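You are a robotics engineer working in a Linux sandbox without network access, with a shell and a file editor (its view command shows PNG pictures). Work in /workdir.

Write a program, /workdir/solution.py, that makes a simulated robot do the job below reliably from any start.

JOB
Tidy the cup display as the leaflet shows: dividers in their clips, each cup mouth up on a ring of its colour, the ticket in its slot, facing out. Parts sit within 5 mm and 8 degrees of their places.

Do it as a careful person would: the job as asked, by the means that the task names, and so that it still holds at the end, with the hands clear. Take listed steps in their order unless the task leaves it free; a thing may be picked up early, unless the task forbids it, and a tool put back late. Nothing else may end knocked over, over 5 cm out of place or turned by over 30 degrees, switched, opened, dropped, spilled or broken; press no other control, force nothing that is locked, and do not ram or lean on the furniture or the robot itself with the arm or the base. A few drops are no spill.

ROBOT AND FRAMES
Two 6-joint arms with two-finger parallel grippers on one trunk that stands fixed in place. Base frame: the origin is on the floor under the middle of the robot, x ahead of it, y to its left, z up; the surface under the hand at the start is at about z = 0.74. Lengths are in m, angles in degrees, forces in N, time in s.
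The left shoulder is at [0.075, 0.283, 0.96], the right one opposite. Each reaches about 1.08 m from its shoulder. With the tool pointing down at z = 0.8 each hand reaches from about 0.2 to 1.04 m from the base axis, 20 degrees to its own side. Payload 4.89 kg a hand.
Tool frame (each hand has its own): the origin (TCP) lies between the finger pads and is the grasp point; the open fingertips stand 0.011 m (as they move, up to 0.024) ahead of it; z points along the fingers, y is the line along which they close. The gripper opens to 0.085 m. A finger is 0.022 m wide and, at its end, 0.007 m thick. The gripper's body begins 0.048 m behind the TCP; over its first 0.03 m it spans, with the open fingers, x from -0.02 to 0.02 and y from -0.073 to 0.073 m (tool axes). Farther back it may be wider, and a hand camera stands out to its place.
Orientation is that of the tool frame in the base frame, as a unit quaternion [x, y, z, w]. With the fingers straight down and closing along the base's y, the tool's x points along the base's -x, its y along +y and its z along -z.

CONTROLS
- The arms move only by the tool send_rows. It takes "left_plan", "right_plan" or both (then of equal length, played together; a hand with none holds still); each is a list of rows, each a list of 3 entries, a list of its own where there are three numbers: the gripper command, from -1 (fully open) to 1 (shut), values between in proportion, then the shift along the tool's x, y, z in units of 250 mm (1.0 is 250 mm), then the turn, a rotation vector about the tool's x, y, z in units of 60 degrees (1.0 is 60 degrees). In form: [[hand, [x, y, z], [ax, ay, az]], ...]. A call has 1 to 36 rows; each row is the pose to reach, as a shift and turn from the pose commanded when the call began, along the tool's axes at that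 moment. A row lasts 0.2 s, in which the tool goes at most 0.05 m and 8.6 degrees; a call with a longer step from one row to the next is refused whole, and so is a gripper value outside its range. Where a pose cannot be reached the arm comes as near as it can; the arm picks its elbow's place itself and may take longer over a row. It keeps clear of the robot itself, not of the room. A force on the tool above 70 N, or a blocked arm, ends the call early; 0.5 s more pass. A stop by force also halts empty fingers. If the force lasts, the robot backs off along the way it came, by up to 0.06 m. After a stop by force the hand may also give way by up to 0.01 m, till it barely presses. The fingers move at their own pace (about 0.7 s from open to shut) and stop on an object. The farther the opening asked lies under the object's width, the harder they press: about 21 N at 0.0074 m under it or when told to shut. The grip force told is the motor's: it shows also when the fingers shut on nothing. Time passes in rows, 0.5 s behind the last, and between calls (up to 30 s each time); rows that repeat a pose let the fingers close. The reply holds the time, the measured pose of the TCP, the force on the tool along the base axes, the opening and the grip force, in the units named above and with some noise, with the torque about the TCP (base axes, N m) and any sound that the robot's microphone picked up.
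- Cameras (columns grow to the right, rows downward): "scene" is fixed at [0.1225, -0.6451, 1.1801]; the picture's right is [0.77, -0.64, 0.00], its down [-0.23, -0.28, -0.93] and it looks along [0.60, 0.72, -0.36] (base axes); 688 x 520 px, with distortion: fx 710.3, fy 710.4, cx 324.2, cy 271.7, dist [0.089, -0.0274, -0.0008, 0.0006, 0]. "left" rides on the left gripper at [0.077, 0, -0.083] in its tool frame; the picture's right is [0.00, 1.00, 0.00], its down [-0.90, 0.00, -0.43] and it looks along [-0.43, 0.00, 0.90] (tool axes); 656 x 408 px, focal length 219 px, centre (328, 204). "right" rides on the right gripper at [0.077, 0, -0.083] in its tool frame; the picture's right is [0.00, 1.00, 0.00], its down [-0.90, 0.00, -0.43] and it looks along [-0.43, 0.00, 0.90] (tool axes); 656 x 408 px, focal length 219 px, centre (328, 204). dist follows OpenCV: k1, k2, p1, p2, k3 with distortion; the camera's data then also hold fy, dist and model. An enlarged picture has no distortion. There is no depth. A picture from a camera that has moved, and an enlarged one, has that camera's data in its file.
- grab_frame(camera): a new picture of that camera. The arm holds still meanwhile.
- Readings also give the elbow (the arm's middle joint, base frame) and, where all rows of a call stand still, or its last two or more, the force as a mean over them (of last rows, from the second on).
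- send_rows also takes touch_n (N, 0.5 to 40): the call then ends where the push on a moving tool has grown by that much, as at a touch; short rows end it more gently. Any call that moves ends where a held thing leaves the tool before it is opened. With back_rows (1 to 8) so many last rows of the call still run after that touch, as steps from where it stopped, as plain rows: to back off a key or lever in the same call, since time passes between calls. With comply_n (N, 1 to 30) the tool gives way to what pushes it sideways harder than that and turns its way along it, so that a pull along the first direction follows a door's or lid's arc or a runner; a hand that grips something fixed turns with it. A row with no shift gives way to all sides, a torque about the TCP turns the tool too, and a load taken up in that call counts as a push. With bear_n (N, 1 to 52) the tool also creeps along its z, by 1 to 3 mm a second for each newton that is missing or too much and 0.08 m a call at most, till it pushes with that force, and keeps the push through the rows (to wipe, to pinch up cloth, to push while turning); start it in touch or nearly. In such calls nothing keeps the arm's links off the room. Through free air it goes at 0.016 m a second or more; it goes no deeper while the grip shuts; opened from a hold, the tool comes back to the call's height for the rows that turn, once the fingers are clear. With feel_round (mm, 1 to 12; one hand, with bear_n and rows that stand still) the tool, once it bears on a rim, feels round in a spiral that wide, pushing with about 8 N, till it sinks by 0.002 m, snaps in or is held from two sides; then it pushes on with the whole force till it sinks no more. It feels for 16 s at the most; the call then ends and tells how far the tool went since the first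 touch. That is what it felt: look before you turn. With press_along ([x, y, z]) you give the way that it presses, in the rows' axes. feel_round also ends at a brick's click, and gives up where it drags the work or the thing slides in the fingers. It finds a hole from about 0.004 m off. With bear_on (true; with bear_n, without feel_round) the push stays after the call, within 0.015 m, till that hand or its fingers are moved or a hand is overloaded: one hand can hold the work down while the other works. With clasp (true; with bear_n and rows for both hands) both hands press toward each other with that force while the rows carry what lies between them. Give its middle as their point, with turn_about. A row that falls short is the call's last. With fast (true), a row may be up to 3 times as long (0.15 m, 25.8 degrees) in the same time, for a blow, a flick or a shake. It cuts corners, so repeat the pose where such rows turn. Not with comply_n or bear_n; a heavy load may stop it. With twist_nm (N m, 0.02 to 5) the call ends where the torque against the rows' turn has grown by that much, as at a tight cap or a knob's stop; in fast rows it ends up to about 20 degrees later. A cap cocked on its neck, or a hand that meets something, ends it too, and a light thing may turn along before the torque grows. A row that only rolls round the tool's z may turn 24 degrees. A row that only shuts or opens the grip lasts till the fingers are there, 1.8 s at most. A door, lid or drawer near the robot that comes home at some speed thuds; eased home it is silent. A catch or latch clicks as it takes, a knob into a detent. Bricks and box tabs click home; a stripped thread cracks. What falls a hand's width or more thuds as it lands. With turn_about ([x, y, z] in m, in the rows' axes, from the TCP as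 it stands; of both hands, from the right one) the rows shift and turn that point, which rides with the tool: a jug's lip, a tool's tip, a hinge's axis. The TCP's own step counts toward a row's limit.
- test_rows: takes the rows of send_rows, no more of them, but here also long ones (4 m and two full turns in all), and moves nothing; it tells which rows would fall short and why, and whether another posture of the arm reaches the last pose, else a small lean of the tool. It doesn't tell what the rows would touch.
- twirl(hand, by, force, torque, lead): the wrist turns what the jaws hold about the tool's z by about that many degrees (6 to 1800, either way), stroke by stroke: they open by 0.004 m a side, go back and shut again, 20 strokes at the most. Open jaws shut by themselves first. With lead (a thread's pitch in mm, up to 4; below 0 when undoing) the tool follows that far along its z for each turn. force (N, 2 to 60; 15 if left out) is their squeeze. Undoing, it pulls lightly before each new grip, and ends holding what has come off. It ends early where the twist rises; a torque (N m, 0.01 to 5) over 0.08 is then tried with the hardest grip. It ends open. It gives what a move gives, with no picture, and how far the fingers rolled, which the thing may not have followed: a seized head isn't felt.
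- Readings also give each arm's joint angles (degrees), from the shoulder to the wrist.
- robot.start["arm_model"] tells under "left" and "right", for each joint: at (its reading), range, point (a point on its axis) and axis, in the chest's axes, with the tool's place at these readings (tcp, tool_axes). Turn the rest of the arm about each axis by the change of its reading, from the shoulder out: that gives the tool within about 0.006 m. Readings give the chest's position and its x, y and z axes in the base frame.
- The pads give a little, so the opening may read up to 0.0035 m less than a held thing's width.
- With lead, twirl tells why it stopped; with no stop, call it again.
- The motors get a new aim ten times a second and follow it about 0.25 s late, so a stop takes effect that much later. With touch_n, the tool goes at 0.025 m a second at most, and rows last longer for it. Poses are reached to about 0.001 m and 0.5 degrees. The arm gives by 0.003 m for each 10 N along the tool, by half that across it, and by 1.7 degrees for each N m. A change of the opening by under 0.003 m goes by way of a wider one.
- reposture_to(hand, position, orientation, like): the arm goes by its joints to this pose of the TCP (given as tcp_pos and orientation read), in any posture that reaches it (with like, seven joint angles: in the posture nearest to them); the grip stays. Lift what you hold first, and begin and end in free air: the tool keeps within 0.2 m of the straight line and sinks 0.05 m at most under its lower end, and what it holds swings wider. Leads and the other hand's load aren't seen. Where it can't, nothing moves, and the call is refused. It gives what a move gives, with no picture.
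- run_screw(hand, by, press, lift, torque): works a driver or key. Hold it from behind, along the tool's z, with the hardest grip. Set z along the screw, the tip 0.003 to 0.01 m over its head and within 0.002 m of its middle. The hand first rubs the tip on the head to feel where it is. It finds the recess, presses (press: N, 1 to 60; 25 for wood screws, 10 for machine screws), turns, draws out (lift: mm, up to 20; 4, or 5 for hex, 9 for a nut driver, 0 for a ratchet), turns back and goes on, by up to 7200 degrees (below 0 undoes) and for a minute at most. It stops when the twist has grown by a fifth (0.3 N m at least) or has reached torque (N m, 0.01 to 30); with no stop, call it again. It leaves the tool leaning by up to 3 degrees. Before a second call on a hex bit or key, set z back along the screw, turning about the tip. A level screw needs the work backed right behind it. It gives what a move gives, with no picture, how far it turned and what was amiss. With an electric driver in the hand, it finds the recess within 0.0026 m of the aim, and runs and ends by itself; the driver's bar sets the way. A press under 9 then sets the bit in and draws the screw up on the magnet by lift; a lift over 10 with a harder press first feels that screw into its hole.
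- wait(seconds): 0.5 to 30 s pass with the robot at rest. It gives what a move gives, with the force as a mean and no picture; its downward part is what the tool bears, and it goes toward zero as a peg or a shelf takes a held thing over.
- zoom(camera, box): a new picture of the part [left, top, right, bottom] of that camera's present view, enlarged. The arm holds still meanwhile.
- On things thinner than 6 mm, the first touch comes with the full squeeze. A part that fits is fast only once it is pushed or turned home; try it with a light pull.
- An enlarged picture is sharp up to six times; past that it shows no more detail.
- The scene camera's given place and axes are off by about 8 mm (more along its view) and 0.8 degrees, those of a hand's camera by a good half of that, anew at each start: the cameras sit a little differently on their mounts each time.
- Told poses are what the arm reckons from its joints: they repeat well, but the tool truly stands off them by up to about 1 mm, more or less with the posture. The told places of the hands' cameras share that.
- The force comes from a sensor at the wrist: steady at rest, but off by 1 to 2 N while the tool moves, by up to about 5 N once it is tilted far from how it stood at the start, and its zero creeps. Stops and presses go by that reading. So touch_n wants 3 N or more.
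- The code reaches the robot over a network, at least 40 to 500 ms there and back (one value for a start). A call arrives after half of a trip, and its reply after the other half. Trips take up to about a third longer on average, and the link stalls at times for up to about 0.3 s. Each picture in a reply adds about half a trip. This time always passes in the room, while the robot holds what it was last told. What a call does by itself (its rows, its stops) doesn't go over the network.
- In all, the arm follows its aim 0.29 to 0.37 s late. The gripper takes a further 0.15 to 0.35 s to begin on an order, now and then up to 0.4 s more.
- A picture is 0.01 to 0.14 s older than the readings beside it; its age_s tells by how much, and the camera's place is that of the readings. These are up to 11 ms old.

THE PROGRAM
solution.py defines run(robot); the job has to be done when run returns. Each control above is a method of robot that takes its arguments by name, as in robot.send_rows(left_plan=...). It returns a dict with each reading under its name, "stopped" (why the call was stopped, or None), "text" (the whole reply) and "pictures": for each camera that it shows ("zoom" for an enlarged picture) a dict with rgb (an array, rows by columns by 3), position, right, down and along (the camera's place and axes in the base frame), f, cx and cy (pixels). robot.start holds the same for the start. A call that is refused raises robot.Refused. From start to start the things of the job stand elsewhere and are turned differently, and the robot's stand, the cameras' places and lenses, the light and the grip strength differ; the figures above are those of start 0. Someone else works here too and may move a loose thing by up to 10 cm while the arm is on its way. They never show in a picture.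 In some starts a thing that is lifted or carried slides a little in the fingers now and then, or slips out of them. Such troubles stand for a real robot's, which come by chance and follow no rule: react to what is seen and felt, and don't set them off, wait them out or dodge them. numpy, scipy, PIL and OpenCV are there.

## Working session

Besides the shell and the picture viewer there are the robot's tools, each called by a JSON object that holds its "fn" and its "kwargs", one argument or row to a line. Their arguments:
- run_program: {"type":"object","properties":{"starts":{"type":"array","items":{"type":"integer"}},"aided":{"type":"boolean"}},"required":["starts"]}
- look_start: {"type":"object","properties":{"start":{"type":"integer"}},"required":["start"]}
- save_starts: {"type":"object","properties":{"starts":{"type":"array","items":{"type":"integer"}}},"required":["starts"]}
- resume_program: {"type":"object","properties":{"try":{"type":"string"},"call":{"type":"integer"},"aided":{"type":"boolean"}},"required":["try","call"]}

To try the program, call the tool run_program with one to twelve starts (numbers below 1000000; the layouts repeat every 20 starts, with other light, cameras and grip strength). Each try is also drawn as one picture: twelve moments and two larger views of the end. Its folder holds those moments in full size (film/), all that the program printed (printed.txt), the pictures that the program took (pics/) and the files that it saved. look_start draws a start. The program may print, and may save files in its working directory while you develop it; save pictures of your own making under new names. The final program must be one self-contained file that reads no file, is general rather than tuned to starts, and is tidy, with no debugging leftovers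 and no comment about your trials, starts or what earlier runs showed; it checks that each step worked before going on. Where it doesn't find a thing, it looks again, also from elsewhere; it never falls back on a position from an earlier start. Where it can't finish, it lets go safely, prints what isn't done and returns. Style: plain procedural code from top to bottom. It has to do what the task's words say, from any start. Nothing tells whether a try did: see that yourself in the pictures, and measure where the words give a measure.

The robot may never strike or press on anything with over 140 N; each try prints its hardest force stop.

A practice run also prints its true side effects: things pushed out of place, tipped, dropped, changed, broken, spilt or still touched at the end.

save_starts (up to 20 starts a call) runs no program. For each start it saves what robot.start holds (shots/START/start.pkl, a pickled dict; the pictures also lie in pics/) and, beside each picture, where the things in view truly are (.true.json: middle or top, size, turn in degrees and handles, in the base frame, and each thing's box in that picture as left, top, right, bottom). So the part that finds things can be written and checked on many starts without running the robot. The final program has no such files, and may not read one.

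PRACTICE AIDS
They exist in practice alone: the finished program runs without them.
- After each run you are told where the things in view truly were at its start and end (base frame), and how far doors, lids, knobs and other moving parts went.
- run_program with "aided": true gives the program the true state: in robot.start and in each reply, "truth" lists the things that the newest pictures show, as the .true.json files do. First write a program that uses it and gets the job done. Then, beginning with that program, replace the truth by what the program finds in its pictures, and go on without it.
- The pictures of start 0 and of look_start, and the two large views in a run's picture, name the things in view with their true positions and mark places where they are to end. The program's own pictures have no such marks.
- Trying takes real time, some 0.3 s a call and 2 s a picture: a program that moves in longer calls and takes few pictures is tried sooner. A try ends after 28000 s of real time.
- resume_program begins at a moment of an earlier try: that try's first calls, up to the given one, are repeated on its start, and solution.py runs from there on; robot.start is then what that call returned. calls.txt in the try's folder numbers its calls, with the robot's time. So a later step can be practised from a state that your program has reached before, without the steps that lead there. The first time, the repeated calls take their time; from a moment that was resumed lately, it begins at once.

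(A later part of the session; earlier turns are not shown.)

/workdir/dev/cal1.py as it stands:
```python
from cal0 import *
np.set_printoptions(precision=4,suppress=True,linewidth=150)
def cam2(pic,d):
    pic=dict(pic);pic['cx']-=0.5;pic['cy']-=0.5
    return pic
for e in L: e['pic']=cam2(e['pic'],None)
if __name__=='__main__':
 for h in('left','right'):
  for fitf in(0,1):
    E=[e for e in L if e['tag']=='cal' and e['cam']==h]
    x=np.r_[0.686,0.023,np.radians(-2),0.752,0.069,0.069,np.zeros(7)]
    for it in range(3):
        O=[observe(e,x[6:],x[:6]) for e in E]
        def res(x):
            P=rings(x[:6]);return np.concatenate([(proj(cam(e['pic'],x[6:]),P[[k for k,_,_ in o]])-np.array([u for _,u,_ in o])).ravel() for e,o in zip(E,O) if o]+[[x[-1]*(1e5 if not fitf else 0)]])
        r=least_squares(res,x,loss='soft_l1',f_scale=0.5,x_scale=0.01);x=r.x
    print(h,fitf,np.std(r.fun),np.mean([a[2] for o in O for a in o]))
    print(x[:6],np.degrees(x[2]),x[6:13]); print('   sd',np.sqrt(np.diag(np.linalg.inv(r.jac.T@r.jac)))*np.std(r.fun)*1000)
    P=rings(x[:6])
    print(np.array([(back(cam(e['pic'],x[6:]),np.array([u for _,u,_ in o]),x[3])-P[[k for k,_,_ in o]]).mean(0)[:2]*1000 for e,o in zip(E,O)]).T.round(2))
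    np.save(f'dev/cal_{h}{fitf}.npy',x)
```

```bash
cd /workdir; ls; ls dev tools runs; cat dev/lib0.py; cat tools/mont.py; cat tools/summ.py
```

```text
dev
pics
runs
shots
solution.py
start0
tools
view
dev:
cal0.npy
cal0.py
cal1.py
cal2.py
cal_left0.npy
cal_left1.npy
cal_right0.npy
cal_right1.npy
cupdim.py
dev
lib0.py
mount.py
outline.py
rect.py
runs

runs:
002_start1
003_start0
004_start0
005_start0
006_start0

tools:
mont.py
summ.py
import numpy as np, pickle, cv2, os
from scipy.spatial.transform import Rotation as Rot
D=np.diag([-1.,1,-1])
S={}
def rot(axis,deg):
    a=np.array(axis,float); return Rot.from_rotvec(a/np.linalg.norm(a)*np.radians(deg)).as_matrix()
def ori(roll=0,tilt=0,az=0):
    # tool leans so that its back is toward azimuth az
    return rot([-np.sin(np.radians(az)),np.cos(np.radians(az)),0],tilt)@rot([0,0,1],roll)@D
def init(robot):
    S['robot']=robot;S['last']=robot.start;S['log']=[]
    for h in('left','right'):
        S[h]=dict(g=-1);sync(h)
def sync(h):
    S[h]['p']=np.array(S['last'][h+'_tcp_pos']);S[h]['R']=Rot.from_quat(S['last'][h+'_orientation']).as_matrix()
def brief(h,tag=''):
    r=S['last'];print(tag,h,'t',r['time'],r[h+'_tcp_pos'],r[h+'_orientation'],'F',r[h+'_wrist_force'],'T',r[h+'_wrist_torque'],'w',r[h+'_gripper_width'],r[h+'_gripper_force'],'|',r['stopped'])
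    extra=[l for l in r['text'].split('\n') if not l.startswith(('time:','left_','right_','chest','left joints','right joints'))]
    if extra: print('    ',extra)
def goto(h,p=None,R=None,w=None,step=0.045,hold=0,tag='',**kw):
    s=S[h];p=s['p'] if p is None else np.array(p,float);R=s['R'] if R is None else R
    if w is not None: s['g']=float(np.clip(1-2*w/0.085,-1,1))
    d=s['R'].T@(p-s['p']); rv=Rot.from_matrix(s['R'].T@R).as_rotvec(degrees=True)
    n=int(max(np.linalg.norm(d)/step,np.linalg.norm(rv)/8))+1
    rows=[[s['g'],list(d*min(i+1,n)/n/0.25),list(rv*min(i+1,n)/n/60)] for i in range(n+hold)]
    S['last']=S['robot'].send_rows(**{h+'_plan':rows},**kw)
    s['p'],s['R']=p,R
    if S['last']['stopped']: sync(h)
    brief(h,tag)
    return S['last']
def snap(c,box=None,tag=''):
    r=S['robot'].grab_frame(camera=c) if box is None else S['robot'].zoom(camera=c,box=box)
    pic=r['pictures'][c if box is None else 'zoom']
    S['log'].append(dict(cam=c,tag=tag,pic=pic,read={k:v for k,v in r.items() if k!='pictures'}))
    return r
def save():
    pickle.dump(S['log'],open('log.pkl','wb'))
def truth(r=None):
    t=(r or S['last'])['truth']
    return t['things'] if isinstance(t,dict) else t
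import sys,cv2,numpy as np,os
# mont.py out cols scale files...
out,cols,sc=sys.argv[1],int(sys.argv[2]),float(sys.argv[3])
ims=[]
for f in sys.argv[4:]:
    im=cv2.imread(f)
    im=cv2.resize(im,None,fx=sc,fy=sc,interpolation=cv2.INTER_AREA if sc<1 else cv2.INTER_CUBIC)
    cv2.putText(im,os.path.basename(f)[:-4],(4,16),0,0.5,(0,0,255),1); ims.append(im)
H=max(i.shape[0] for i in ims);W=max(i.shape[1] for i in ims)
ims=[cv2.copyMakeBorder(i,0,H-i.shape[0],0,W-i.shape[1],0) for i in ims]
while len(ims)%cols: ims.append(np.zeros_like(ims[0]))
cv2.imwrite(out,np.vstack([np.hstack(ims[i:i+cols]) for i in range(0,len(ims),cols)]))
import json,pickle,numpy as np
for s in range(20):
    th={}
    for c in ['scene','left','right']:
        for t in json.load(open(f'shots/{s}/pics/000_{c}.true.json'))['things']:
            th[(t['name'],tuple(t['centre']))]=t
    d=pickle.load(open(f'shots/{s}/start.pkl','rb'))
    print('==',s,d['left_tcp_pos'],d['right_tcp_pos'],d['pictures']['scene']['position'],d['pictures']['scene']['along'],d['pictures']['left']['f'],d['pictures']['right']['f'],d['pictures']['left'].get('dist'))
    for k in sorted(th):
        t=th[k]
        print('  ',t['name'],t['centre'],t['size'],t['yaw'],t['tilt'],t['foot_top_z'],{a:b for a,b in t.items() if a not in('name','centre','size','yaw','tilt','foot_top_z','box')} or '')
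```

```bash
cd /workdir; cat dev/cal2.py; cat dev/rect.py; python3 tools/summ.py | head -150
```

```text
from cal1 import *
import re
lines=[l for l in open('runs/004_start0/printed.txt') if re.match(r' (left|right) t',l)]
rd=[]
for l in lines:
    a=re.findall(r'\[[^\]]*\]',l);rd.append((l.split()[0],np.array(eval(a[0])),Rot.from_quat(eval(a[1])).as_matrix()))
s,c_=np.sin(np.radians(25.5)),np.cos(np.radians(25.5))
M=np.array([[0,1,0],[-c_,0,-s],[-s,0,c_]]).T
for h in('left','right'):
  for mode in('cam','tcp_camR','tcp_quat','mix'):
    E=[]
    for e in L:
        if e['tag']!='cal' or e['cam']!=h:continue
        c=cam(e['pic']);_,p,R=min([r for r in rd if r[0]==e['cam']],key=lambda r:np.linalg.norm(r[1]+r[2]@[0.077,0,-0.083]-c['p'])+np.linalg.norm(r[2][:,1]-c['R'][:,0]))
        pic=dict(e['pic'])
        if mode!='cam':
            Rt=R if mode=='tcp_quat' else c['R']@M.T
            if mode=='mix':Rt=Rot.from_matrix([R,Rt]).mean().as_matrix()
            pic['position']=p+Rt@[0.077,0,-0.083];pic['right'],pic['down'],pic['along']=(Rt@M).T
        E.append(dict(pic=pic))
    x=np.r_[0.686,0.023,np.radians(-2),0.752,0.067,0.067,np.zeros(7)]
    for it in range(3):
        O=[observe(e,x[6:],x[:6]) for e in E]
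        def res(x):
            P=rings(x[:6]);return np.concatenate([(proj(cam(e['pic'],x[6:]),P[[k for k,_,_ in o]])-np.array([u for _,u,_ in o])).ravel() for e,o in zip(E,O) if o]+[np.r_[x[-1],x[4:6]-0.067]*1e5])
        r=least_squares(res,x,loss='soft_l1',f_scale=0.5,x_scale=0.01);x=r.x
    print(h,mode,round(np.std(r.fun),3),x[[0,1,3]],round(np.degrees(x[2]),2),x[6:12])
from cal1 import *
import sys
def rect(e,z,u0,v0,half=0.03,res=0.0001,plane='z'):
    x=np.load(f"cal_{e['cam']}0.npy");c=cam(e['pic'],x[6:]);a=x[2]
    R=np.array([[np.cos(a),-np.sin(a),0],[np.sin(a),np.cos(a),0],[0,0,1]])
    n=int(2*half/res);g=(np.arange(n)-n/2)*res
    A,B=np.meshgrid(g,g)
    if plane=='z':Q=np.stack([u0+A,v0-B,np.full_like(A,z)],-1);a0,b0=u0,v0
    if plane=='v':Q=np.stack([u0+A,np.full_like(A,v0),z-B],-1);a0,b0=u0,z
    if plane=='u':Q=np.stack([np.full_like(A,u0),v0+A,z-B],-1);a0,b0=v0,z
    uv=proj(c,Q@R.T+[x[0],x[1],x[3]]).astype(np.float32)
    im=cv2.remap(e['pic']['rgb'][:,:,::-1].copy(),uv[...,0],uv[...,1],cv2.INTER_CUBIC)
    im=(255*(im/255.)**0.6).astype(np.uint8)
    ov=im.copy()
    for k in range(-300,301,5):
        i=int(round((k/1000-a0)/res+n/2));j=int(round(-(k/1000-b0)/res+n/2))
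        if 0<=i<n: cv2.line(ov,(i,0),(i,n),(0,255,255),1);cv2.putText(im,str(k),(i-12,12),0,0.4,(0,0,255));cv2.putText(ov,str(k),(i-12,12),0,0.4,(0,0,255))
        if 0<=j<n: cv2.line(ov,(0,j),(n,j),(0,255,255),1);cv2.putText(im,str(k),(0,j+4),0,0.4,(0,0,255));cv2.putText(ov,str(k),(0,j+4),0,0.4,(0,0,255))
    return cv2.addWeighted(im,0.7,ov,0.3,0)
Z=[e for e in L if e['tag'] in('clip','slot')]
if __name__=='__main__':
    ims=[rect(Z[0],0.018,-0.11,0.11),rect(Z[5],0.018,-0.11,0.11),rect(Z[3],0.034,0.1,0.11),rect(Z[7],0.034,0.1,0.11),rect(Z[2],0.011,-0.12,0.025),rect(Z[6],0.011,-0.12,0.025)]
    cv2.imwrite('../view/a.png',np.vstack([np.hstack(ims[0::2]),np.hstack(ims[1::2])]))
== 0 [0.5787, 0.3404, 1.086] [0.6183, -0.1975, 1.0618] [ 0.1225 -0.6451  1.1801] [ 0.5964  0.717  -0.3609] 218.7 218.7 None
   blue paper cup [0.478, 0.094, 0.765] [0.057, 0.057, 0.063] -40.0 83 [0.733, 0.796] 
   blue paper cup [0.649, -0.16, 0.771] [0.057, 0.057, 0.063] -16.0 0 [0.74, 0.803] 
   blue paper cup [0.658, 0.346, 0.765] [0.057, 0.057, 0.063] 179.0 83 [0.733, 0.796] 
   cup display leaflet [0.921, 0.022, 0.873] [0.42, 0.193, 0.265] -91.0 0 [0.74, 1.005] 
   cup display shelf [0.678, 0.023, 0.766] [0.25, 0.242, 0.052] -92.0 0 [0.74, 0.792] 
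   cup price ticket [0.645, -0.34, 0.767] [0.07, 0.004, 0.042] -180.0 0 [0.746, 0.788] 
   green paper cup [0.491, -0.097, 0.765] [0.057, 0.057, 0.063] -118.0 83 [0.733, 0.796] 
   green paper cup [0.742, 0.385, 0.765] [0.057, 0.057, 0.063] -90.0 83 [0.733, 0.796] 
   green paper cup [0.889, 0.31, 0.771] [0.057, 0.057, 0.063] 8.0 0 [0.74, 0.803] 
   name plate [0.555, -0.51, 0.764] [0.12, 0.004, 0.036] -90.0 0 [0.746, 0.782] 
   orange paper cup [0.518, 0.33, 0.771] [0.057, 0.057, 0.063] 116.0 0 [0.74, 0.803] 
   orange paper cup [0.666, 0.214, 0.765] [0.057, 0.057, 0.063] 26.0 83 [0.733, 0.796] 
   orange paper cup [0.76, -0.179, 0.765] [0.057, 0.057, 0.063] 54.0 83 [0.733, 0.796] 
   shelf divider [0.665, -0.295, 0.791] [0.21, 0.003, 0.09] 0.0 0 [0.746, 0.836] 
   shelf divider [0.665, -0.25, 0.791] [0.21, 0.003, 0.09] 0.0 0 [0.746, 0.836] 
== 1 [0.5414, 0.1461, 1.0136] [0.5212, -0.3309, 1.048] [ 0.2701 -0.815   1.2345] [ 0.4141  0.7879 -0.4557] 218.7 218.7 None
   blue paper cup [0.456, -0.053, 0.771] [0.057, 0.057, 0.063] -135.0 0 [0.74, 0.803] 
   blue paper cup [0.466, 0.107, 0.765] [0.057, 0.057, 0.063] -60.0 83 [0.733, 0.796] 
   blue paper cup [0.567, 0.235, 0.765] [0.057, 0.057, 0.063] -153.0 83 [0.733, 0.796] 
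   cup display shelf [0.686, -0.078, 0.766] [0.25, 0.242, 0.052] -96.0 0 [0.74, 0.792] 
   cup price ticket [0.645, -0.44, 0.767] [0.07, 0.004, 0.042] -180.0 0 [0.746, 0.788] 
   green paper cup [0.504, -0.277, 0.765] [0.057, 0.057, 0.063] -88.0 83 [0.733, 0.796] 
   green paper cup [0.661, 0.125, 0.771] [0.057, 0.057, 0.063] 85.0 0 [0.74, 0.803] 
   green paper cup [0.772, 0.265, 0.765] [0.057, 0.057, 0.063] -136.0 83 [0.733, 0.796] 
   name plate [0.555, -0.61, 0.764] [0.12, 0.004, 0.036] -90.0 0 [0.746, 0.782] 
   orange paper cup [0.442, 0.201, 0.771] [0.057, 0.057, 0.063] 103.0 0 [0.74, 0.803] 
   orange paper cup [0.746, 0.132, 0.765] [0.057, 0.057, 0.063] 14.0 83 [0.733, 0.796] 
   orange paper cup [0.749, -0.282, 0.765] [0.057, 0.057, 0.063] 43.0 83 [0.733, 0.796] 
   shelf divider [0.665, -0.395, 0.791] [0.21, 0.003, 0.09] 0.0 0 [0.746, 0.836] 
   shelf divider [0.665, -0.35, 0.791] [0.21, 0.003, 0.09] 0.0 0 [0.746, 0.836] 
   top rail [0.645, -0.64, 0.758] [0.224, 0.02, 0.024] -90.0 0 [0.746, 0.77] 
== 2 [0.6433, 0.1922, 1.0659] [0.5311, -0.1796, 1.0182] [ 0.0518 -0.7285  1.0662] [ 0.6235  0.7521 -0.2134] 218.7 218.7 None
   blue paper cup [0.584, 0.217, 0.765] [0.057, 0.057, 0.063] -77.0 83 [0.733, 0.796] 
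   blue paper cup [0.637, 0.315, 0.765] [0.057, 0.057, 0.063] -136.0 83 [0.733, 0.796] 
   blue paper cup [0.661, -0.172, 0.771] [0.057, 0.057, 0.063] -23.0 0 [0.74, 0.803] 
   cup display leaflet [0.926, 0.071, 0.873] [0.42, 0.193, 0.265] -89.0 0 [0.74, 1.005] 
   cup display shelf [0.647, 0.021, 0.766] [0.25, 0.242, 0.052] -96.0 0 [0.74, 0.792] 
   cup price ticket [0.645, -0.34, 0.767] [0.07, 0.004, 0.042] -180.0 0 [0.746, 0.788] 
   green paper cup [0.415, 0.059, 0.771] [0.057, 0.057, 0.063] 75.0 0 [0.74, 0.803] 
   green paper cup [0.562, -0.196, 0.765] [0.057, 0.057, 0.063] -104.0 83 [0.733, 0.796] 
   green paper cup [0.748, 0.339, 0.765] [0.057, 0.057, 0.063] -139.0 83 [0.733, 0.796] 
   name plate [0.555, -0.51, 0.764] [0.12, 0.004, 0.036] -90.0 0 [0.746, 0.782] 
   orange paper cup [0.491, 0.332, 0.771] [0.057, 0.057, 0.063] 93.0 0 [0.74, 0.803] 
   orange paper cup [0.74, 0.222, 0.765] [0.057, 0.057, 0.063] 18.0 83 [0.733, 0.796] 
   orange paper cup [0.774, -0.179, 0.765] [0.057, 0.057, 0.063] 87.0 83 [0.733, 0.796] 
   shelf divider [0.665, -0.295, 0.791] [0.21, 0.003, 0.09] 0.0 0 [0.746, 0.836] 
   shelf divider [0.665, -0.25, 0.791] [0.21, 0.003, 0.09] 0.0 0 [0.746, 0.836] 
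== 3 [0.6873, 0.2901, 1.0456] [0.6577, -0.3413, 1.0315] [ 0.0868 -0.6329  1.2893] [ 0.6025  0.6437 -0.4719] 218.7 218.7 None
   blue paper cup [0.512, 0.151, 0.765] [0.057, 0.057, 0.063] -87.0 83 [0.733, 0.796] 
   blue paper cup [0.614, 0.297, 0.765] [0.057, 0.057, 0.063] -129.0 83 [0.733, 0.796] 
   blue paper cup [0.657, -0.22, 0.771] [0.057, 0.057, 0.063] -20.0 0 [0.74, 0.803] 
   cup display shelf [0.609, -0.034, 0.766] [0.25, 0.242, 0.052] -87.0 0 [0.74, 0.792] 
   cup price ticket [0.645, -0.39, 0.767] [0.07, 0.004, 0.042] -180.0 0 [0.746, 0.788] 
   figure cassette [0.74, -0.59, 0.796] [0.217, 0.025, 0.099] -90.0 0 [0.747, 0.846] 
   green paper cup [0.552, -0.231, 0.765] [0.057, 0.057, 0.063] -112.0 83 [0.733, 0.796] 
   green paper cup [0.642, 0.16, 0.771] [0.057, 0.057, 0.063] -52.0 0 [0.74, 0.803] 
   green paper cup [0.829, 0.275, 0.765] [0.057, 0.057, 0.063] -100.0 83 [0.733, 0.796] 
   name plate [0.555, -0.56, 0.764] [0.12, 0.004, 0.036] -90.0 0 [0.746, 0.782] 
   orange paper cup [0.496, 0.389, 0.771] [0.057, 0.057, 0.063] 15.0 0 [0.74, 0.803] 
   orange paper cup [0.735, 0.16, 0.765] [0.057, 0.057, 0.063] 2.0 83 [0.733, 0.796] 
   orange paper cup [0.753, -0.221, 0.765] [0.057, 0.057, 0.063] 93.0 83 [0.733, 0.796] 
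   shelf divider [0.665, -0.345, 0.791] [0.21, 0.003, 0.09] 0.0 0 [0.746, 0.836] 
   shelf divider [0.665, -0.3, 0.791] [0.21, 0.003, 0.09] 0.0 0 [0.746, 0.836] 
   top rail [0.645, -0.59, 0.758] [0.224, 0.02, 0.024] -90.0 0 [0.746, 0.77] 
== 4 [0.5249, 0.196, 1.0797] [0.6721, -0.3726, 1.0877] [-0.0738 -0.8913  1.2445] [ 0.6615  0.6878 -0.2989] 218.7 218.7 None
   blue paper cup [0.662, 0.166, 0.765] [0.057, 0.057, 0.063] -70.0 83 [0.733, 0.796] 
   blue paper cup [0.739, 0.287, 0.765] [0.057, 0.057, 0.063] -170.0 83 [0.733, 0.796] 
   blue paper cup [0.757, -0.235, 0.771] [0.057, 0.057, 0.063] 175.0 0 [0.74, 0.803] 
   cup display shelf [0.738, -0.018, 0.766] [0.25, 0.242, 0.052] -89.0 0 [0.74, 0.792] 
   cup price ticket [0.745, -0.39, 0.767] [0.07, 0.004, 0.042] -180.0 0 [0.746, 0.788] 
   figure cassette [0.84, -0.59, 0.796] [0.217, 0.025, 0.099] -90.0 0 [0.747, 0.846] 
   green paper cup [0.665, -0.245, 0.765] [0.057, 0.057, 0.063] -85.0 83 [0.733, 0.796] 
   green paper cup [0.877, 0.262, 0.765] [0.057, 0.057, 0.063] -80.0 83 [0.733, 0.796] 
   green paper cup [1.018, 0.293, 0.771] [0.057, 0.057, 0.063] 149.0 0 [0.74, 0.803] 
   name plate [0.655, -0.56, 0.764] [0.12, 0.004, 0.036] -90.0 0 [0.746, 0.782] 
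   orange paper cup [0.546, 0.13, 0.771] [0.057, 0.057, 0.063] -88.0 0 [0.74, 0.803] 
   orange paper cup [0.812, 0.167, 0.765] [0.057, 0.057, 0.063] -18.0 83 [0.733, 0.796] 
   orange paper cup [0.856, -0.21, 0.765] [0.057, 0.057, 0.063] 78.0 83 [0.733, 0.796] 
   shelf divider [0.765, -0.345, 0.791] [0.21, 0.003, 0.09] 0.0 0 [0.746, 0.836] 
   shelf divider [0.765, -0.3, 0.791] [0.21, 0.003, 0.09] 0.0 0 [0.746, 0.836] 
   top rail [0.745, -0.59, 0.758] [0.224, 0.02, 0.024] -90.0 0 [0.746, 0.77] 
== 5 [0.5546, 0.3205, 1.0025] [0.5525, -0.0929, 1.0723] [ 0.2511 -0.6362  1.2875] [ 0.3696  0.7782 -0.5078] 218.7 218.7 None
   blue paper cup [0.543, -0.113, 0.771] [0.057, 0.057, 0.063] -11.0 0 [0.74, 0.803] 
   blue paper cup [0.547, 0.26, 0.765] [0.057, 0.057, 0.063] -91.0 83 [0.733, 0.796] 
   blue paper cup [0.663, 0.414, 0.765] [0.057, 0.057, 0.063] -179.0 83 [0.733, 0.796] 
   cup display shelf [0.636, 0.084, 0.766] [0.25, 0.242, 0.052] -92.0 0 [0.74, 0.792] 
   cup price ticket [0.645, -0.29, 0.767] [0.07, 0.004, 0.042] -180.0 0 [0.746, 0.788] 
   green paper cup [0.45, -0.019, 0.765] [0.057, 0.057, 0.063] -133.0 83 [0.733, 0.796] 
   green paper cup [0.544, 0.398, 0.771] [0.057, 0.057, 0.063] 164.0 0 [0.74, 0.803] 
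   green paper cup [0.794, 0.401, 0.765] [0.057, 0.057, 0.063] -111.0 83 [0.733, 0.796] 
   orange paper cup [0.684, -0.11, 0.765] [0.057, 0.057, 0.063] 73.0 83 [0.733, 0.796] 
   orange paper cup [0.706, 0.274, 0.765] [0.057, 0.057, 0.063] 2.0 83 [0.733, 0.796] 
   orange paper cup [0.734, 0.525, 0.771] [0.057, 0.057, 0.063] 12.0 0 [0.74, 0.803] 
   shelf divider [0.665, -0.245, 0.791] [0.21, 0.003, 0.09] 0.0 0 [0.746, 0.836] 
   shelf divider [0.665, -0.2, 0.791] [0.21, 0.003, 0.09] 0.0 0 [0.746, 0.836] 
== 6 [0.5626, 0.277, 1.0079] [0.5688, -0.1825, 1.0789] [ 0.2292 -0.716   1.1948] [ 0.4603  0.7932 -0.3988] 218.7 218.7 None
   blue paper cup [0.412, -0.121, 0.771] [0.057, 0.057, 0.063] 133.0 0 [0.74, 0.803] 
   blue paper cup [0.468, 0.16, 0.765] [0.057, 0.057, 0.063] -37.0 83 [0.733, 0.796] 
   blue paper cup [0.66, 0.351, 0.765] [0.057, 0.057, 0.063] -154.0 83 [0.733, 0.796] 
   cup display shelf [0.669, 0.014, 0.766] [0.25, 0.242, 0.052] -89.0 0 [0.74, 0.792] 
   cup price ticket [0.645, -0.34, 0.767] [0.07, 0.004, 0.042] -180.0 0 [0.746, 0.788] 
   green paper cup [0.621, -0.169, 0.765] [0.057, 0.057, 0.063] -103.0 83 [0.733, 0.796] 
   green paper cup [0.648, 0.205, 0.771] [0.057, 0.057, 0.063] -52.0 0 [0.74, 0.803] 
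   green paper cup [0.772, 0.345, 0.765] [0.057, 0.057, 0.063] -140.0 83 [0.733, 0.796] 
   orange paper cup [0.461, 0.33, 0.771] [0.057, 0.057, 0.063] -91.0 0 [0.74, 0.803] 
   orange paper cup [0.745, 0.214, 0.765] [0.057, 0.057, 0.063] -3.0 83 [0.733, 0.796] 
   orange paper cup [0.749, -0.172, 0.765] [0.057, 0.057, 0.063] 72.0 83 [0.733, 0.796] 
   shelf divider [0.665, -0.295, 0.791] [0.21, 0.003, 0.09] 0.0 0 [0.746, 0.836] 
   shelf divider [0.665, -0.25, 0.791] [0.21, 0.003, 0.09] 0.0 0 [0.746, 0.836] 
== 7 [0.6593, 0.4392, 1.0317] [0.5536, -0.0892, 1.0256] [ 0.144  -0.9303  1.3857] [ 0.3686  0.8252 -0.428 ] 218.7 218.7 None
   blue paper cup [0.522, 0.299, 0.765] [0.057, 0.057, 0.063] -61.0 83 [0.733, 0.796] 
   blue paper cup [0.655, -0.077, 0.771] [0.057, 0.057, 0.063] 163.0 0 [0.74, 0.803] 
   blue paper cup [0.658, 0.433, 0.765] [0.057, 0.057, 0.063] -174.0 83 [0.733, 0.796] 
   cup display leaflet [0.926, 0.142, 0.873] [0.42, 0.193, 0.265] -90.0 0 [0.74, 1.005] 
   cup display shelf [0.562, 0.113, 0.766] [0.25, 0.242, 0.052] 178.0 0 [0.74, 0.792] 
   cup price ticket [0.645, -0.24, 0.767] [0.07, 0.004, 0.042] -180.0 0 [0.746, 0.788] 
   green paper cup [0.511, -0.082, 0.765] [0.057, 0.057, 0.063] -114.0 83 [0.733, 0.796] 
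   green paper cup [0.664, 0.306, 0.771] [0.057, 0.057, 0.063] -63.0 0 [0.74, 0.803] 
   green paper cup [0.829, 0.448, 0.765] [0.057, 0.057, 0.063] -93.0 83 [0.733, 0.796] 
   name plate [0.555, -0.41, 0.764] [0.12, 0.004, 0.036] -90.0 0 [0.746, 0.782] 
   orange paper cup [0.409, 0.417, 0.771] [0.057, 0.057, 0.063] 127.0 0 [0.74, 0.803] 
   orange paper cup [0.768, -0.052, 0.765] [0.057, 0.057, 0.063] 86.0 83 [0.733, 0.796] 
   orange paper cup [0.77, 0.317, 0.765] [0.057, 0.057, 0.063] -10.0 83 [0.733, 0.796] 
   shelf divider [0.665, -0.195, 0.791] [0.21, 0.003, 0.09] 0.0 0 [0.746, 0.836] 
   shelf divider [0.665, -0.15, 0.791] [0.21, 0.003, 0.09] 0.0 0 [0.746, 0.836] 
== 8 [0.6209, 0.2866, 1.0652] [0.6348, -0.2215, 1.0027] [ 0.0522 -0.7135  1.2091] [ 0.5928  0.7315 -0.3369] 218.7 218.7 None
   blue paper cup [0.613, 0.273, 0.765] [0.057, 0.057, 0.063] -80.0 83 [0.733, 0.796] 
   blue paper cup [0.619, 0.392, 0.765] [0.057, 0.057, 0.063] -156.0 83 [0.733, 0.796] 
   blue paper cup [0.866, -0.215, 0.771] [0.057, 0.057, 0.063] 20.0 0 [0.74, 0.803] 
   cup display shelf [0.647, 0.087, 0.766] [0.25, 0.242, 0.052] -88.0 0 [0.74, 0.792] 
   cup price ticket [0.645, -0.29, 0.767] [0.07, 0.004, 0.042] -180.0 0 [0.746, 0.788] 
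   figure cassette [0.74, -0.49, 0.796] [0.217, 0.025, 0.099] -90.0 0 [0.747, 0.846] 
   green paper cup [0.387, 0.27, 0.771] [0.057, 0.057, 0.063] -178.0 0 [0.74, 0.803] 
   green paper cup [0.598, -0.149, 0.765] [0.057, 0.057, 0.063] -84.0 83 [0.733, 0.796] 
   green paper cup [0.748, 0.419, 0.765] [0.057, 0.057, 0.063] -115.0 83 [0.733, 0.796] 
   name plate [0.555, -0.46, 0.764] [0.12, 0.004, 0.036] -90.0 0 [0.746, 0.782] 
   orange paper cup [0.381, 0.159, 0.771] [0.057, 0.057, 0.063] 12.0 0 [0.74, 0.803] 
   orange paper cup [0.694, -0.117, 0.765] [0.057, 0.057, 0.063] 110.0 83 [0.733, 0.796] 
   orange paper cup [0.724, 0.283, 0.765] [0.057, 0.057, 0.063] 11.0 83 [0.733, 0.796] 
   shelf divider [0.665, -0.245, 0.791] [0.21, 0.003, 0.09] 0.0 0 [0.746, 0.836] 
   shelf divider [0.665, -0.2, 0.791] [0.21, 0.003, 0.09] 0.0 0 [0.746, 0.836] 
   top rail [0.645, -0.49, 0.758] [0.224, 0.02, 0.024] -90.0 0 [0.746, 0.77] 
== 9 [0.5114, 0.2301, 1.0772] [0.6248, -0.2696, 1.0194] [ 0.2936 -0.779   1.0934] [ 0.3991  0.8766 -0.269 ] 218.7 218.7 None
   blue paper cup [0.524, 0.204, 0.765] [0.057, 0.057, 0.063] -92.0 83 [0.733, 0.796] 
   blue paper cup [0.536, 0.339, 0.765] [0.057, 0.057, 0.063] -174.0 83 [0.733, 0.796] 
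   blue paper cup [0.667, -0.165, 0.771] [0.057, 0.057, 0.063] -20.0 0 [0.74, 0.803] 
   cup display shelf [0.621, 0.021, 0.766] [0.25, 0.242, 0.052] -89.0 0 [0.74, 0.792] 
   cup price ticket [0.645, -0.34, 0.767] [0.07, 0.004, 0.042] -180.0 0 [0.746, 0.788] 
   figure cassette [0.74, -0.54, 0.796] [0.217, 0.025, 0.099] -90.0 0 [0.747, 0.846] Traceback (most recent call last):
  File "/workdir/tools/summ.py", line 11, in <module>
    print('  ',t['name'],t['centre'],t['size'],t['yaw'],t['tilt'],t['foot_top_z'],{a:b for a,b in t.items() if a not in('name','centre','size','yaw','tilt','foot_top_z','box')} or '')
    ~~~~~^^^^^^^^^^^^^^^^^^^^^^^^^^^^^^^^^^^^^^^^^^^^^^^^^^^^^^^^^^^^^^^^^^^^^^^^^^^^^^^^^^^^^^^^^^^^^^^^^^^^^^^^^^^^^^^^^^^^^^^^^^^^^^^^^^^^^^^^^^^^^^^^^^^^^^^^^^^^^^^^^^^^^^^^^^^^^^
BrokenPipeError: [Errno 32] Broken pipe
```

View /workdir/start0/pics/000_scene.png

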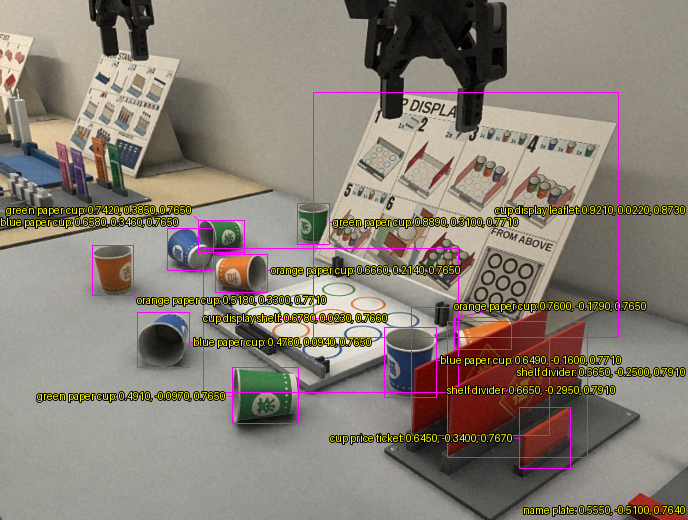

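```bash
cd /workdir; cat dev/cal1.py; cat dev/outline.py | head -60; ls runs/004_start0/pics | head -100; ls runs/005_start0/pics runs/006_start0/pics runs/003_start0/pics; python3 tools/mont.py view/a.png 3 0.8 shots/0/pics/000_left.png shots/0/pics/000_right.png shots/7/pics/000_left.png shots/7/pics/000_right.png shots/19/pics/000_left.png shots/19/pics/000_right.png
```

```text
from cal0 import *
np.set_printoptions(precision=4,suppress=True,linewidth=150)
def cam2(pic,d):
    pic=dict(pic);pic['cx']-=0.5;pic['cy']-=0.5
    return pic
for e in L: e['pic']=cam2(e['pic'],None)
if __name__=='__main__':
 for h in('left','right'):
  for fitf in(0,1):
    E=[e for e in L if e['tag']=='cal' and e['cam']==h]
    x=np.r_[0.686,0.023,np.radians(-2),0.752,0.069,0.069,np.zeros(7)]
    for it in range(3):
        O=[observe(e,x[6:],x[:6]) for e in E]
        def res(x):
            P=rings(x[:6]);return np.concatenate([(proj(cam(e['pic'],x[6:]),P[[k for k,_,_ in o]])-np.array([u for _,u,_ in o])).ravel() for e,o in zip(E,O) if o]+[[x[-1]*(1e5 if not fitf else 0)]])
        r=least_squares(res,x,loss='soft_l1',f_scale=0.5,x_scale=0.01);x=r.x
    print(h,fitf,np.std(r.fun),np.mean([a[2] for o in O for a in o]))
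    print(x[:6],np.degrees(x[2]),x[6:13]); print('   sd',np.sqrt(np.diag(np.linalg.inv(r.jac.T@r.jac)))*np.std(r.fun)*1000)
    P=rings(x[:6])
    print(np.array([(back(cam(e['pic'],x[6:]),np.array([u for _,u,_ in o]),x[3])-P[[k for k,_,_ in o]]).mean(0)[:2]*1000 for e,o in zip(E,O)]).T.round(2))
    np.save(f'dev/cal_{h}{fitf}.npy',x)
from cal0 import *
L=pickle.load(open('runs/006_start0/log.pkl','rb'))
x=np.load('cal_left0.npy');ims=[]
for k,e in enumerate([e for e in L if e['tag']=='outline'][:6]):
    pic=dict(e['pic']);pic['cx']-=.5;pic['cy']-=.5;c=cam(pic,x[6:]);r=e['read']
    R=Rot.from_euler('z',90 if k<5 else 0,degrees=True).as_matrix()@np.diag([-1,1,-1.]);p=np.array([0.5,-0.15,0.95])-[0.0017,0.0005,0]
    res=0.0003;A,B=np.meshgrid(np.arange(-0.1,0.1,res),np.arange(-0.14,0.04,res))
    Q=np.stack([0*A,A,B],-1) if k<5 else np.stack([A,0*A,B],-1)
    uv=proj(c,Q@R.T+p).astype(np.float32);im=cv2.remap(pic['rgb'][:,:,::-1].copy(),uv[...,0],uv[...,1],cv2.INTER_CUBIC)
    im=(255*(im/255.)**0.5).astype(np.uint8);ov=im.copy()
    for m in range(-140,101,10):
        i=int((m/1000+0.1)/res);j=int((m/1000+0.14)/res)
        cv2.line(ov,(i,0),(i,999),(0,255,255));cv2.line(ov,(0,j),(999,j),(0,255,255))
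        for o in(im,ov):cv2.putText(o,str(m),(i-12,12),0,0.35,(0,0,255));cv2.putText(o,str(m),(0,j+4),0,0.4,(0,0,255))
    ims.append(cv2.addWeighted(im,0.75,ov,0.25,0))
cv2.imwrite('../view/b.png',np.vstack([np.hstack(ims[:3]),np.hstack(ims[3:])]))
000_left.json
000_left.png
000_right.json
000_right.png
000_scene.json
000_scene.png
004_left.json
004_left.png
006_left.json
006_left.png
009_left.json
009_left.png
011_left.json
011_left.png
014_left.json
014_left.png
016_left.json
016_left.png
019_left.json
019_left.png
021_left.json
021_left.png
024_left.json
024_left.png
026_zoom.json
026_zoom.png
029_zoom.json
029_zoom.png
031_zoom.json
031_zoom.png
034_zoom.json
034_zoom.png
036_zoom.json
036_zoom.png
039_zoom.json
039_zoom.png
041_zoom.json
041_zoom.png
044_zoom.json
044_zoom.png
046_zoom.json
046_zoom.png
049_zoom.json
049_zoom.png
051_zoom.json
051_zoom.png
054_zoom.json
054_zoom.png
058_right.json
058_right.png
060_right.json
060_right.png
063_right.json
063_right.png
065_right.json
065_right.png
068_right.json
068_right.png
070_right.json
070_right.png
073_right.json
073_right.png
075_right.json
075_right.png
078_right.json
078_right.png
080_right.json
080_right.png
083_right.json
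083_right.png
085_zoom.json
085_zoom.png
087_zoom.json
087_zoom.png
090_right.json
090_right.png
092_scene.json
092_scene.png
094_scene.json
094_scene.png
096_scene.json
096_scene.png
097_right.json
097_right.png
099_scene.json
099_scene.png
100_right.json
100_right.png
runs/003_start0/pics:
000_left.json
000_left.png
000_right.json
000_right.png
000_scene.json
000_scene.png
002_zoom.json
002_zoom.png
003_zoom.json
003_zoom.png
004_zoom.json
004_zoom.png
005_zoom.json
005_zoom.png
006_zoom.json
006_zoom.png
007_zoom.json
007_zoom.png
008_zoom.json
008_zoom.png
011_left.json
011_left.png
012_zoom.json
012_zoom.png
015_left.json
015_left.png
017_left.json
017_left.png

runs/005_start0/pics:
000_left.json
000_left.png
000_right.json
000_right.png
000_scene.json
000_scene.png
005_right.json
005_right.png
007_right.json
007_right.png
011_right.json
011_right.png
012_scene.json
012_scene.png
015_right.json
015_right.png
017_scene.json
017_scene.png
019_right.json
019_right.png
022_right.json
022_right.png
025_right.json
025_right.png
029_right.json
029_right.png
032_right.json
032_right.png
036_right.json
036_right.png
037_scene.json
037_scene.png
040_right.json
040_right.png
041_scene.json
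041_scene.png
043_right.json
043_right.png
046_right.json
046_right.png
049_right.json
049_right.png
053_right.json
053_right.png
057_right.json
057_right.png
061_right.json
061_right.png
062_zoom.json
062_zoom.png
064_right.json
064_right.png
068_right.json
068_right.png
070_right.json
070_right.png
074_right.json
074_right.png
076_right.json
076_right.png
077_scene.json
077_scene.png
080_right.json
080_right.png
083_right.json
083_right.png
086_right.json
086_right.png
093_left.json
093_left.png
095_left.json
095_left.png
098_left.json
098_left.png
100_left.json
100_left.png
102_left.json
102_left.png
108_left.json
108_left.png
111_left.json
111_left.png
113_scene.json
113_scene.png
115_left.json
115_left.png
117_left.json
117_left.png
120_left.json
120_left.png
121_scene.json
121_scene.png
124_left.json
124_left.png
125_scene.json
125_scene.png
128_left.json
128_left.png

runs/006_start0/pics:
000_left.json
000_left.png
000_right.json
000_right.png
000_scene.json
000_scene.png
005_zoom.json
005_zoom.png
007_zoom.json
007_zoom.png
010_zoom.json
010_zoom.png
012_zoom.json
012_zoom.png
014_zoom.json
014_zoom.png
017_zoom.json
017_zoom.png
018_left.json
018_left.png
028_zoom.json
028_zoom.png
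031_zoom.json
031_zoom.png
038_zoom.json
038_zoom.png
041_zoom.json
041_zoom.png
048_zoom.json
048_zoom.png
051_zoom.json
051_zoom.png
058_zoom.json
058_zoom.png
062_zoom.json
062_zoom.png
```

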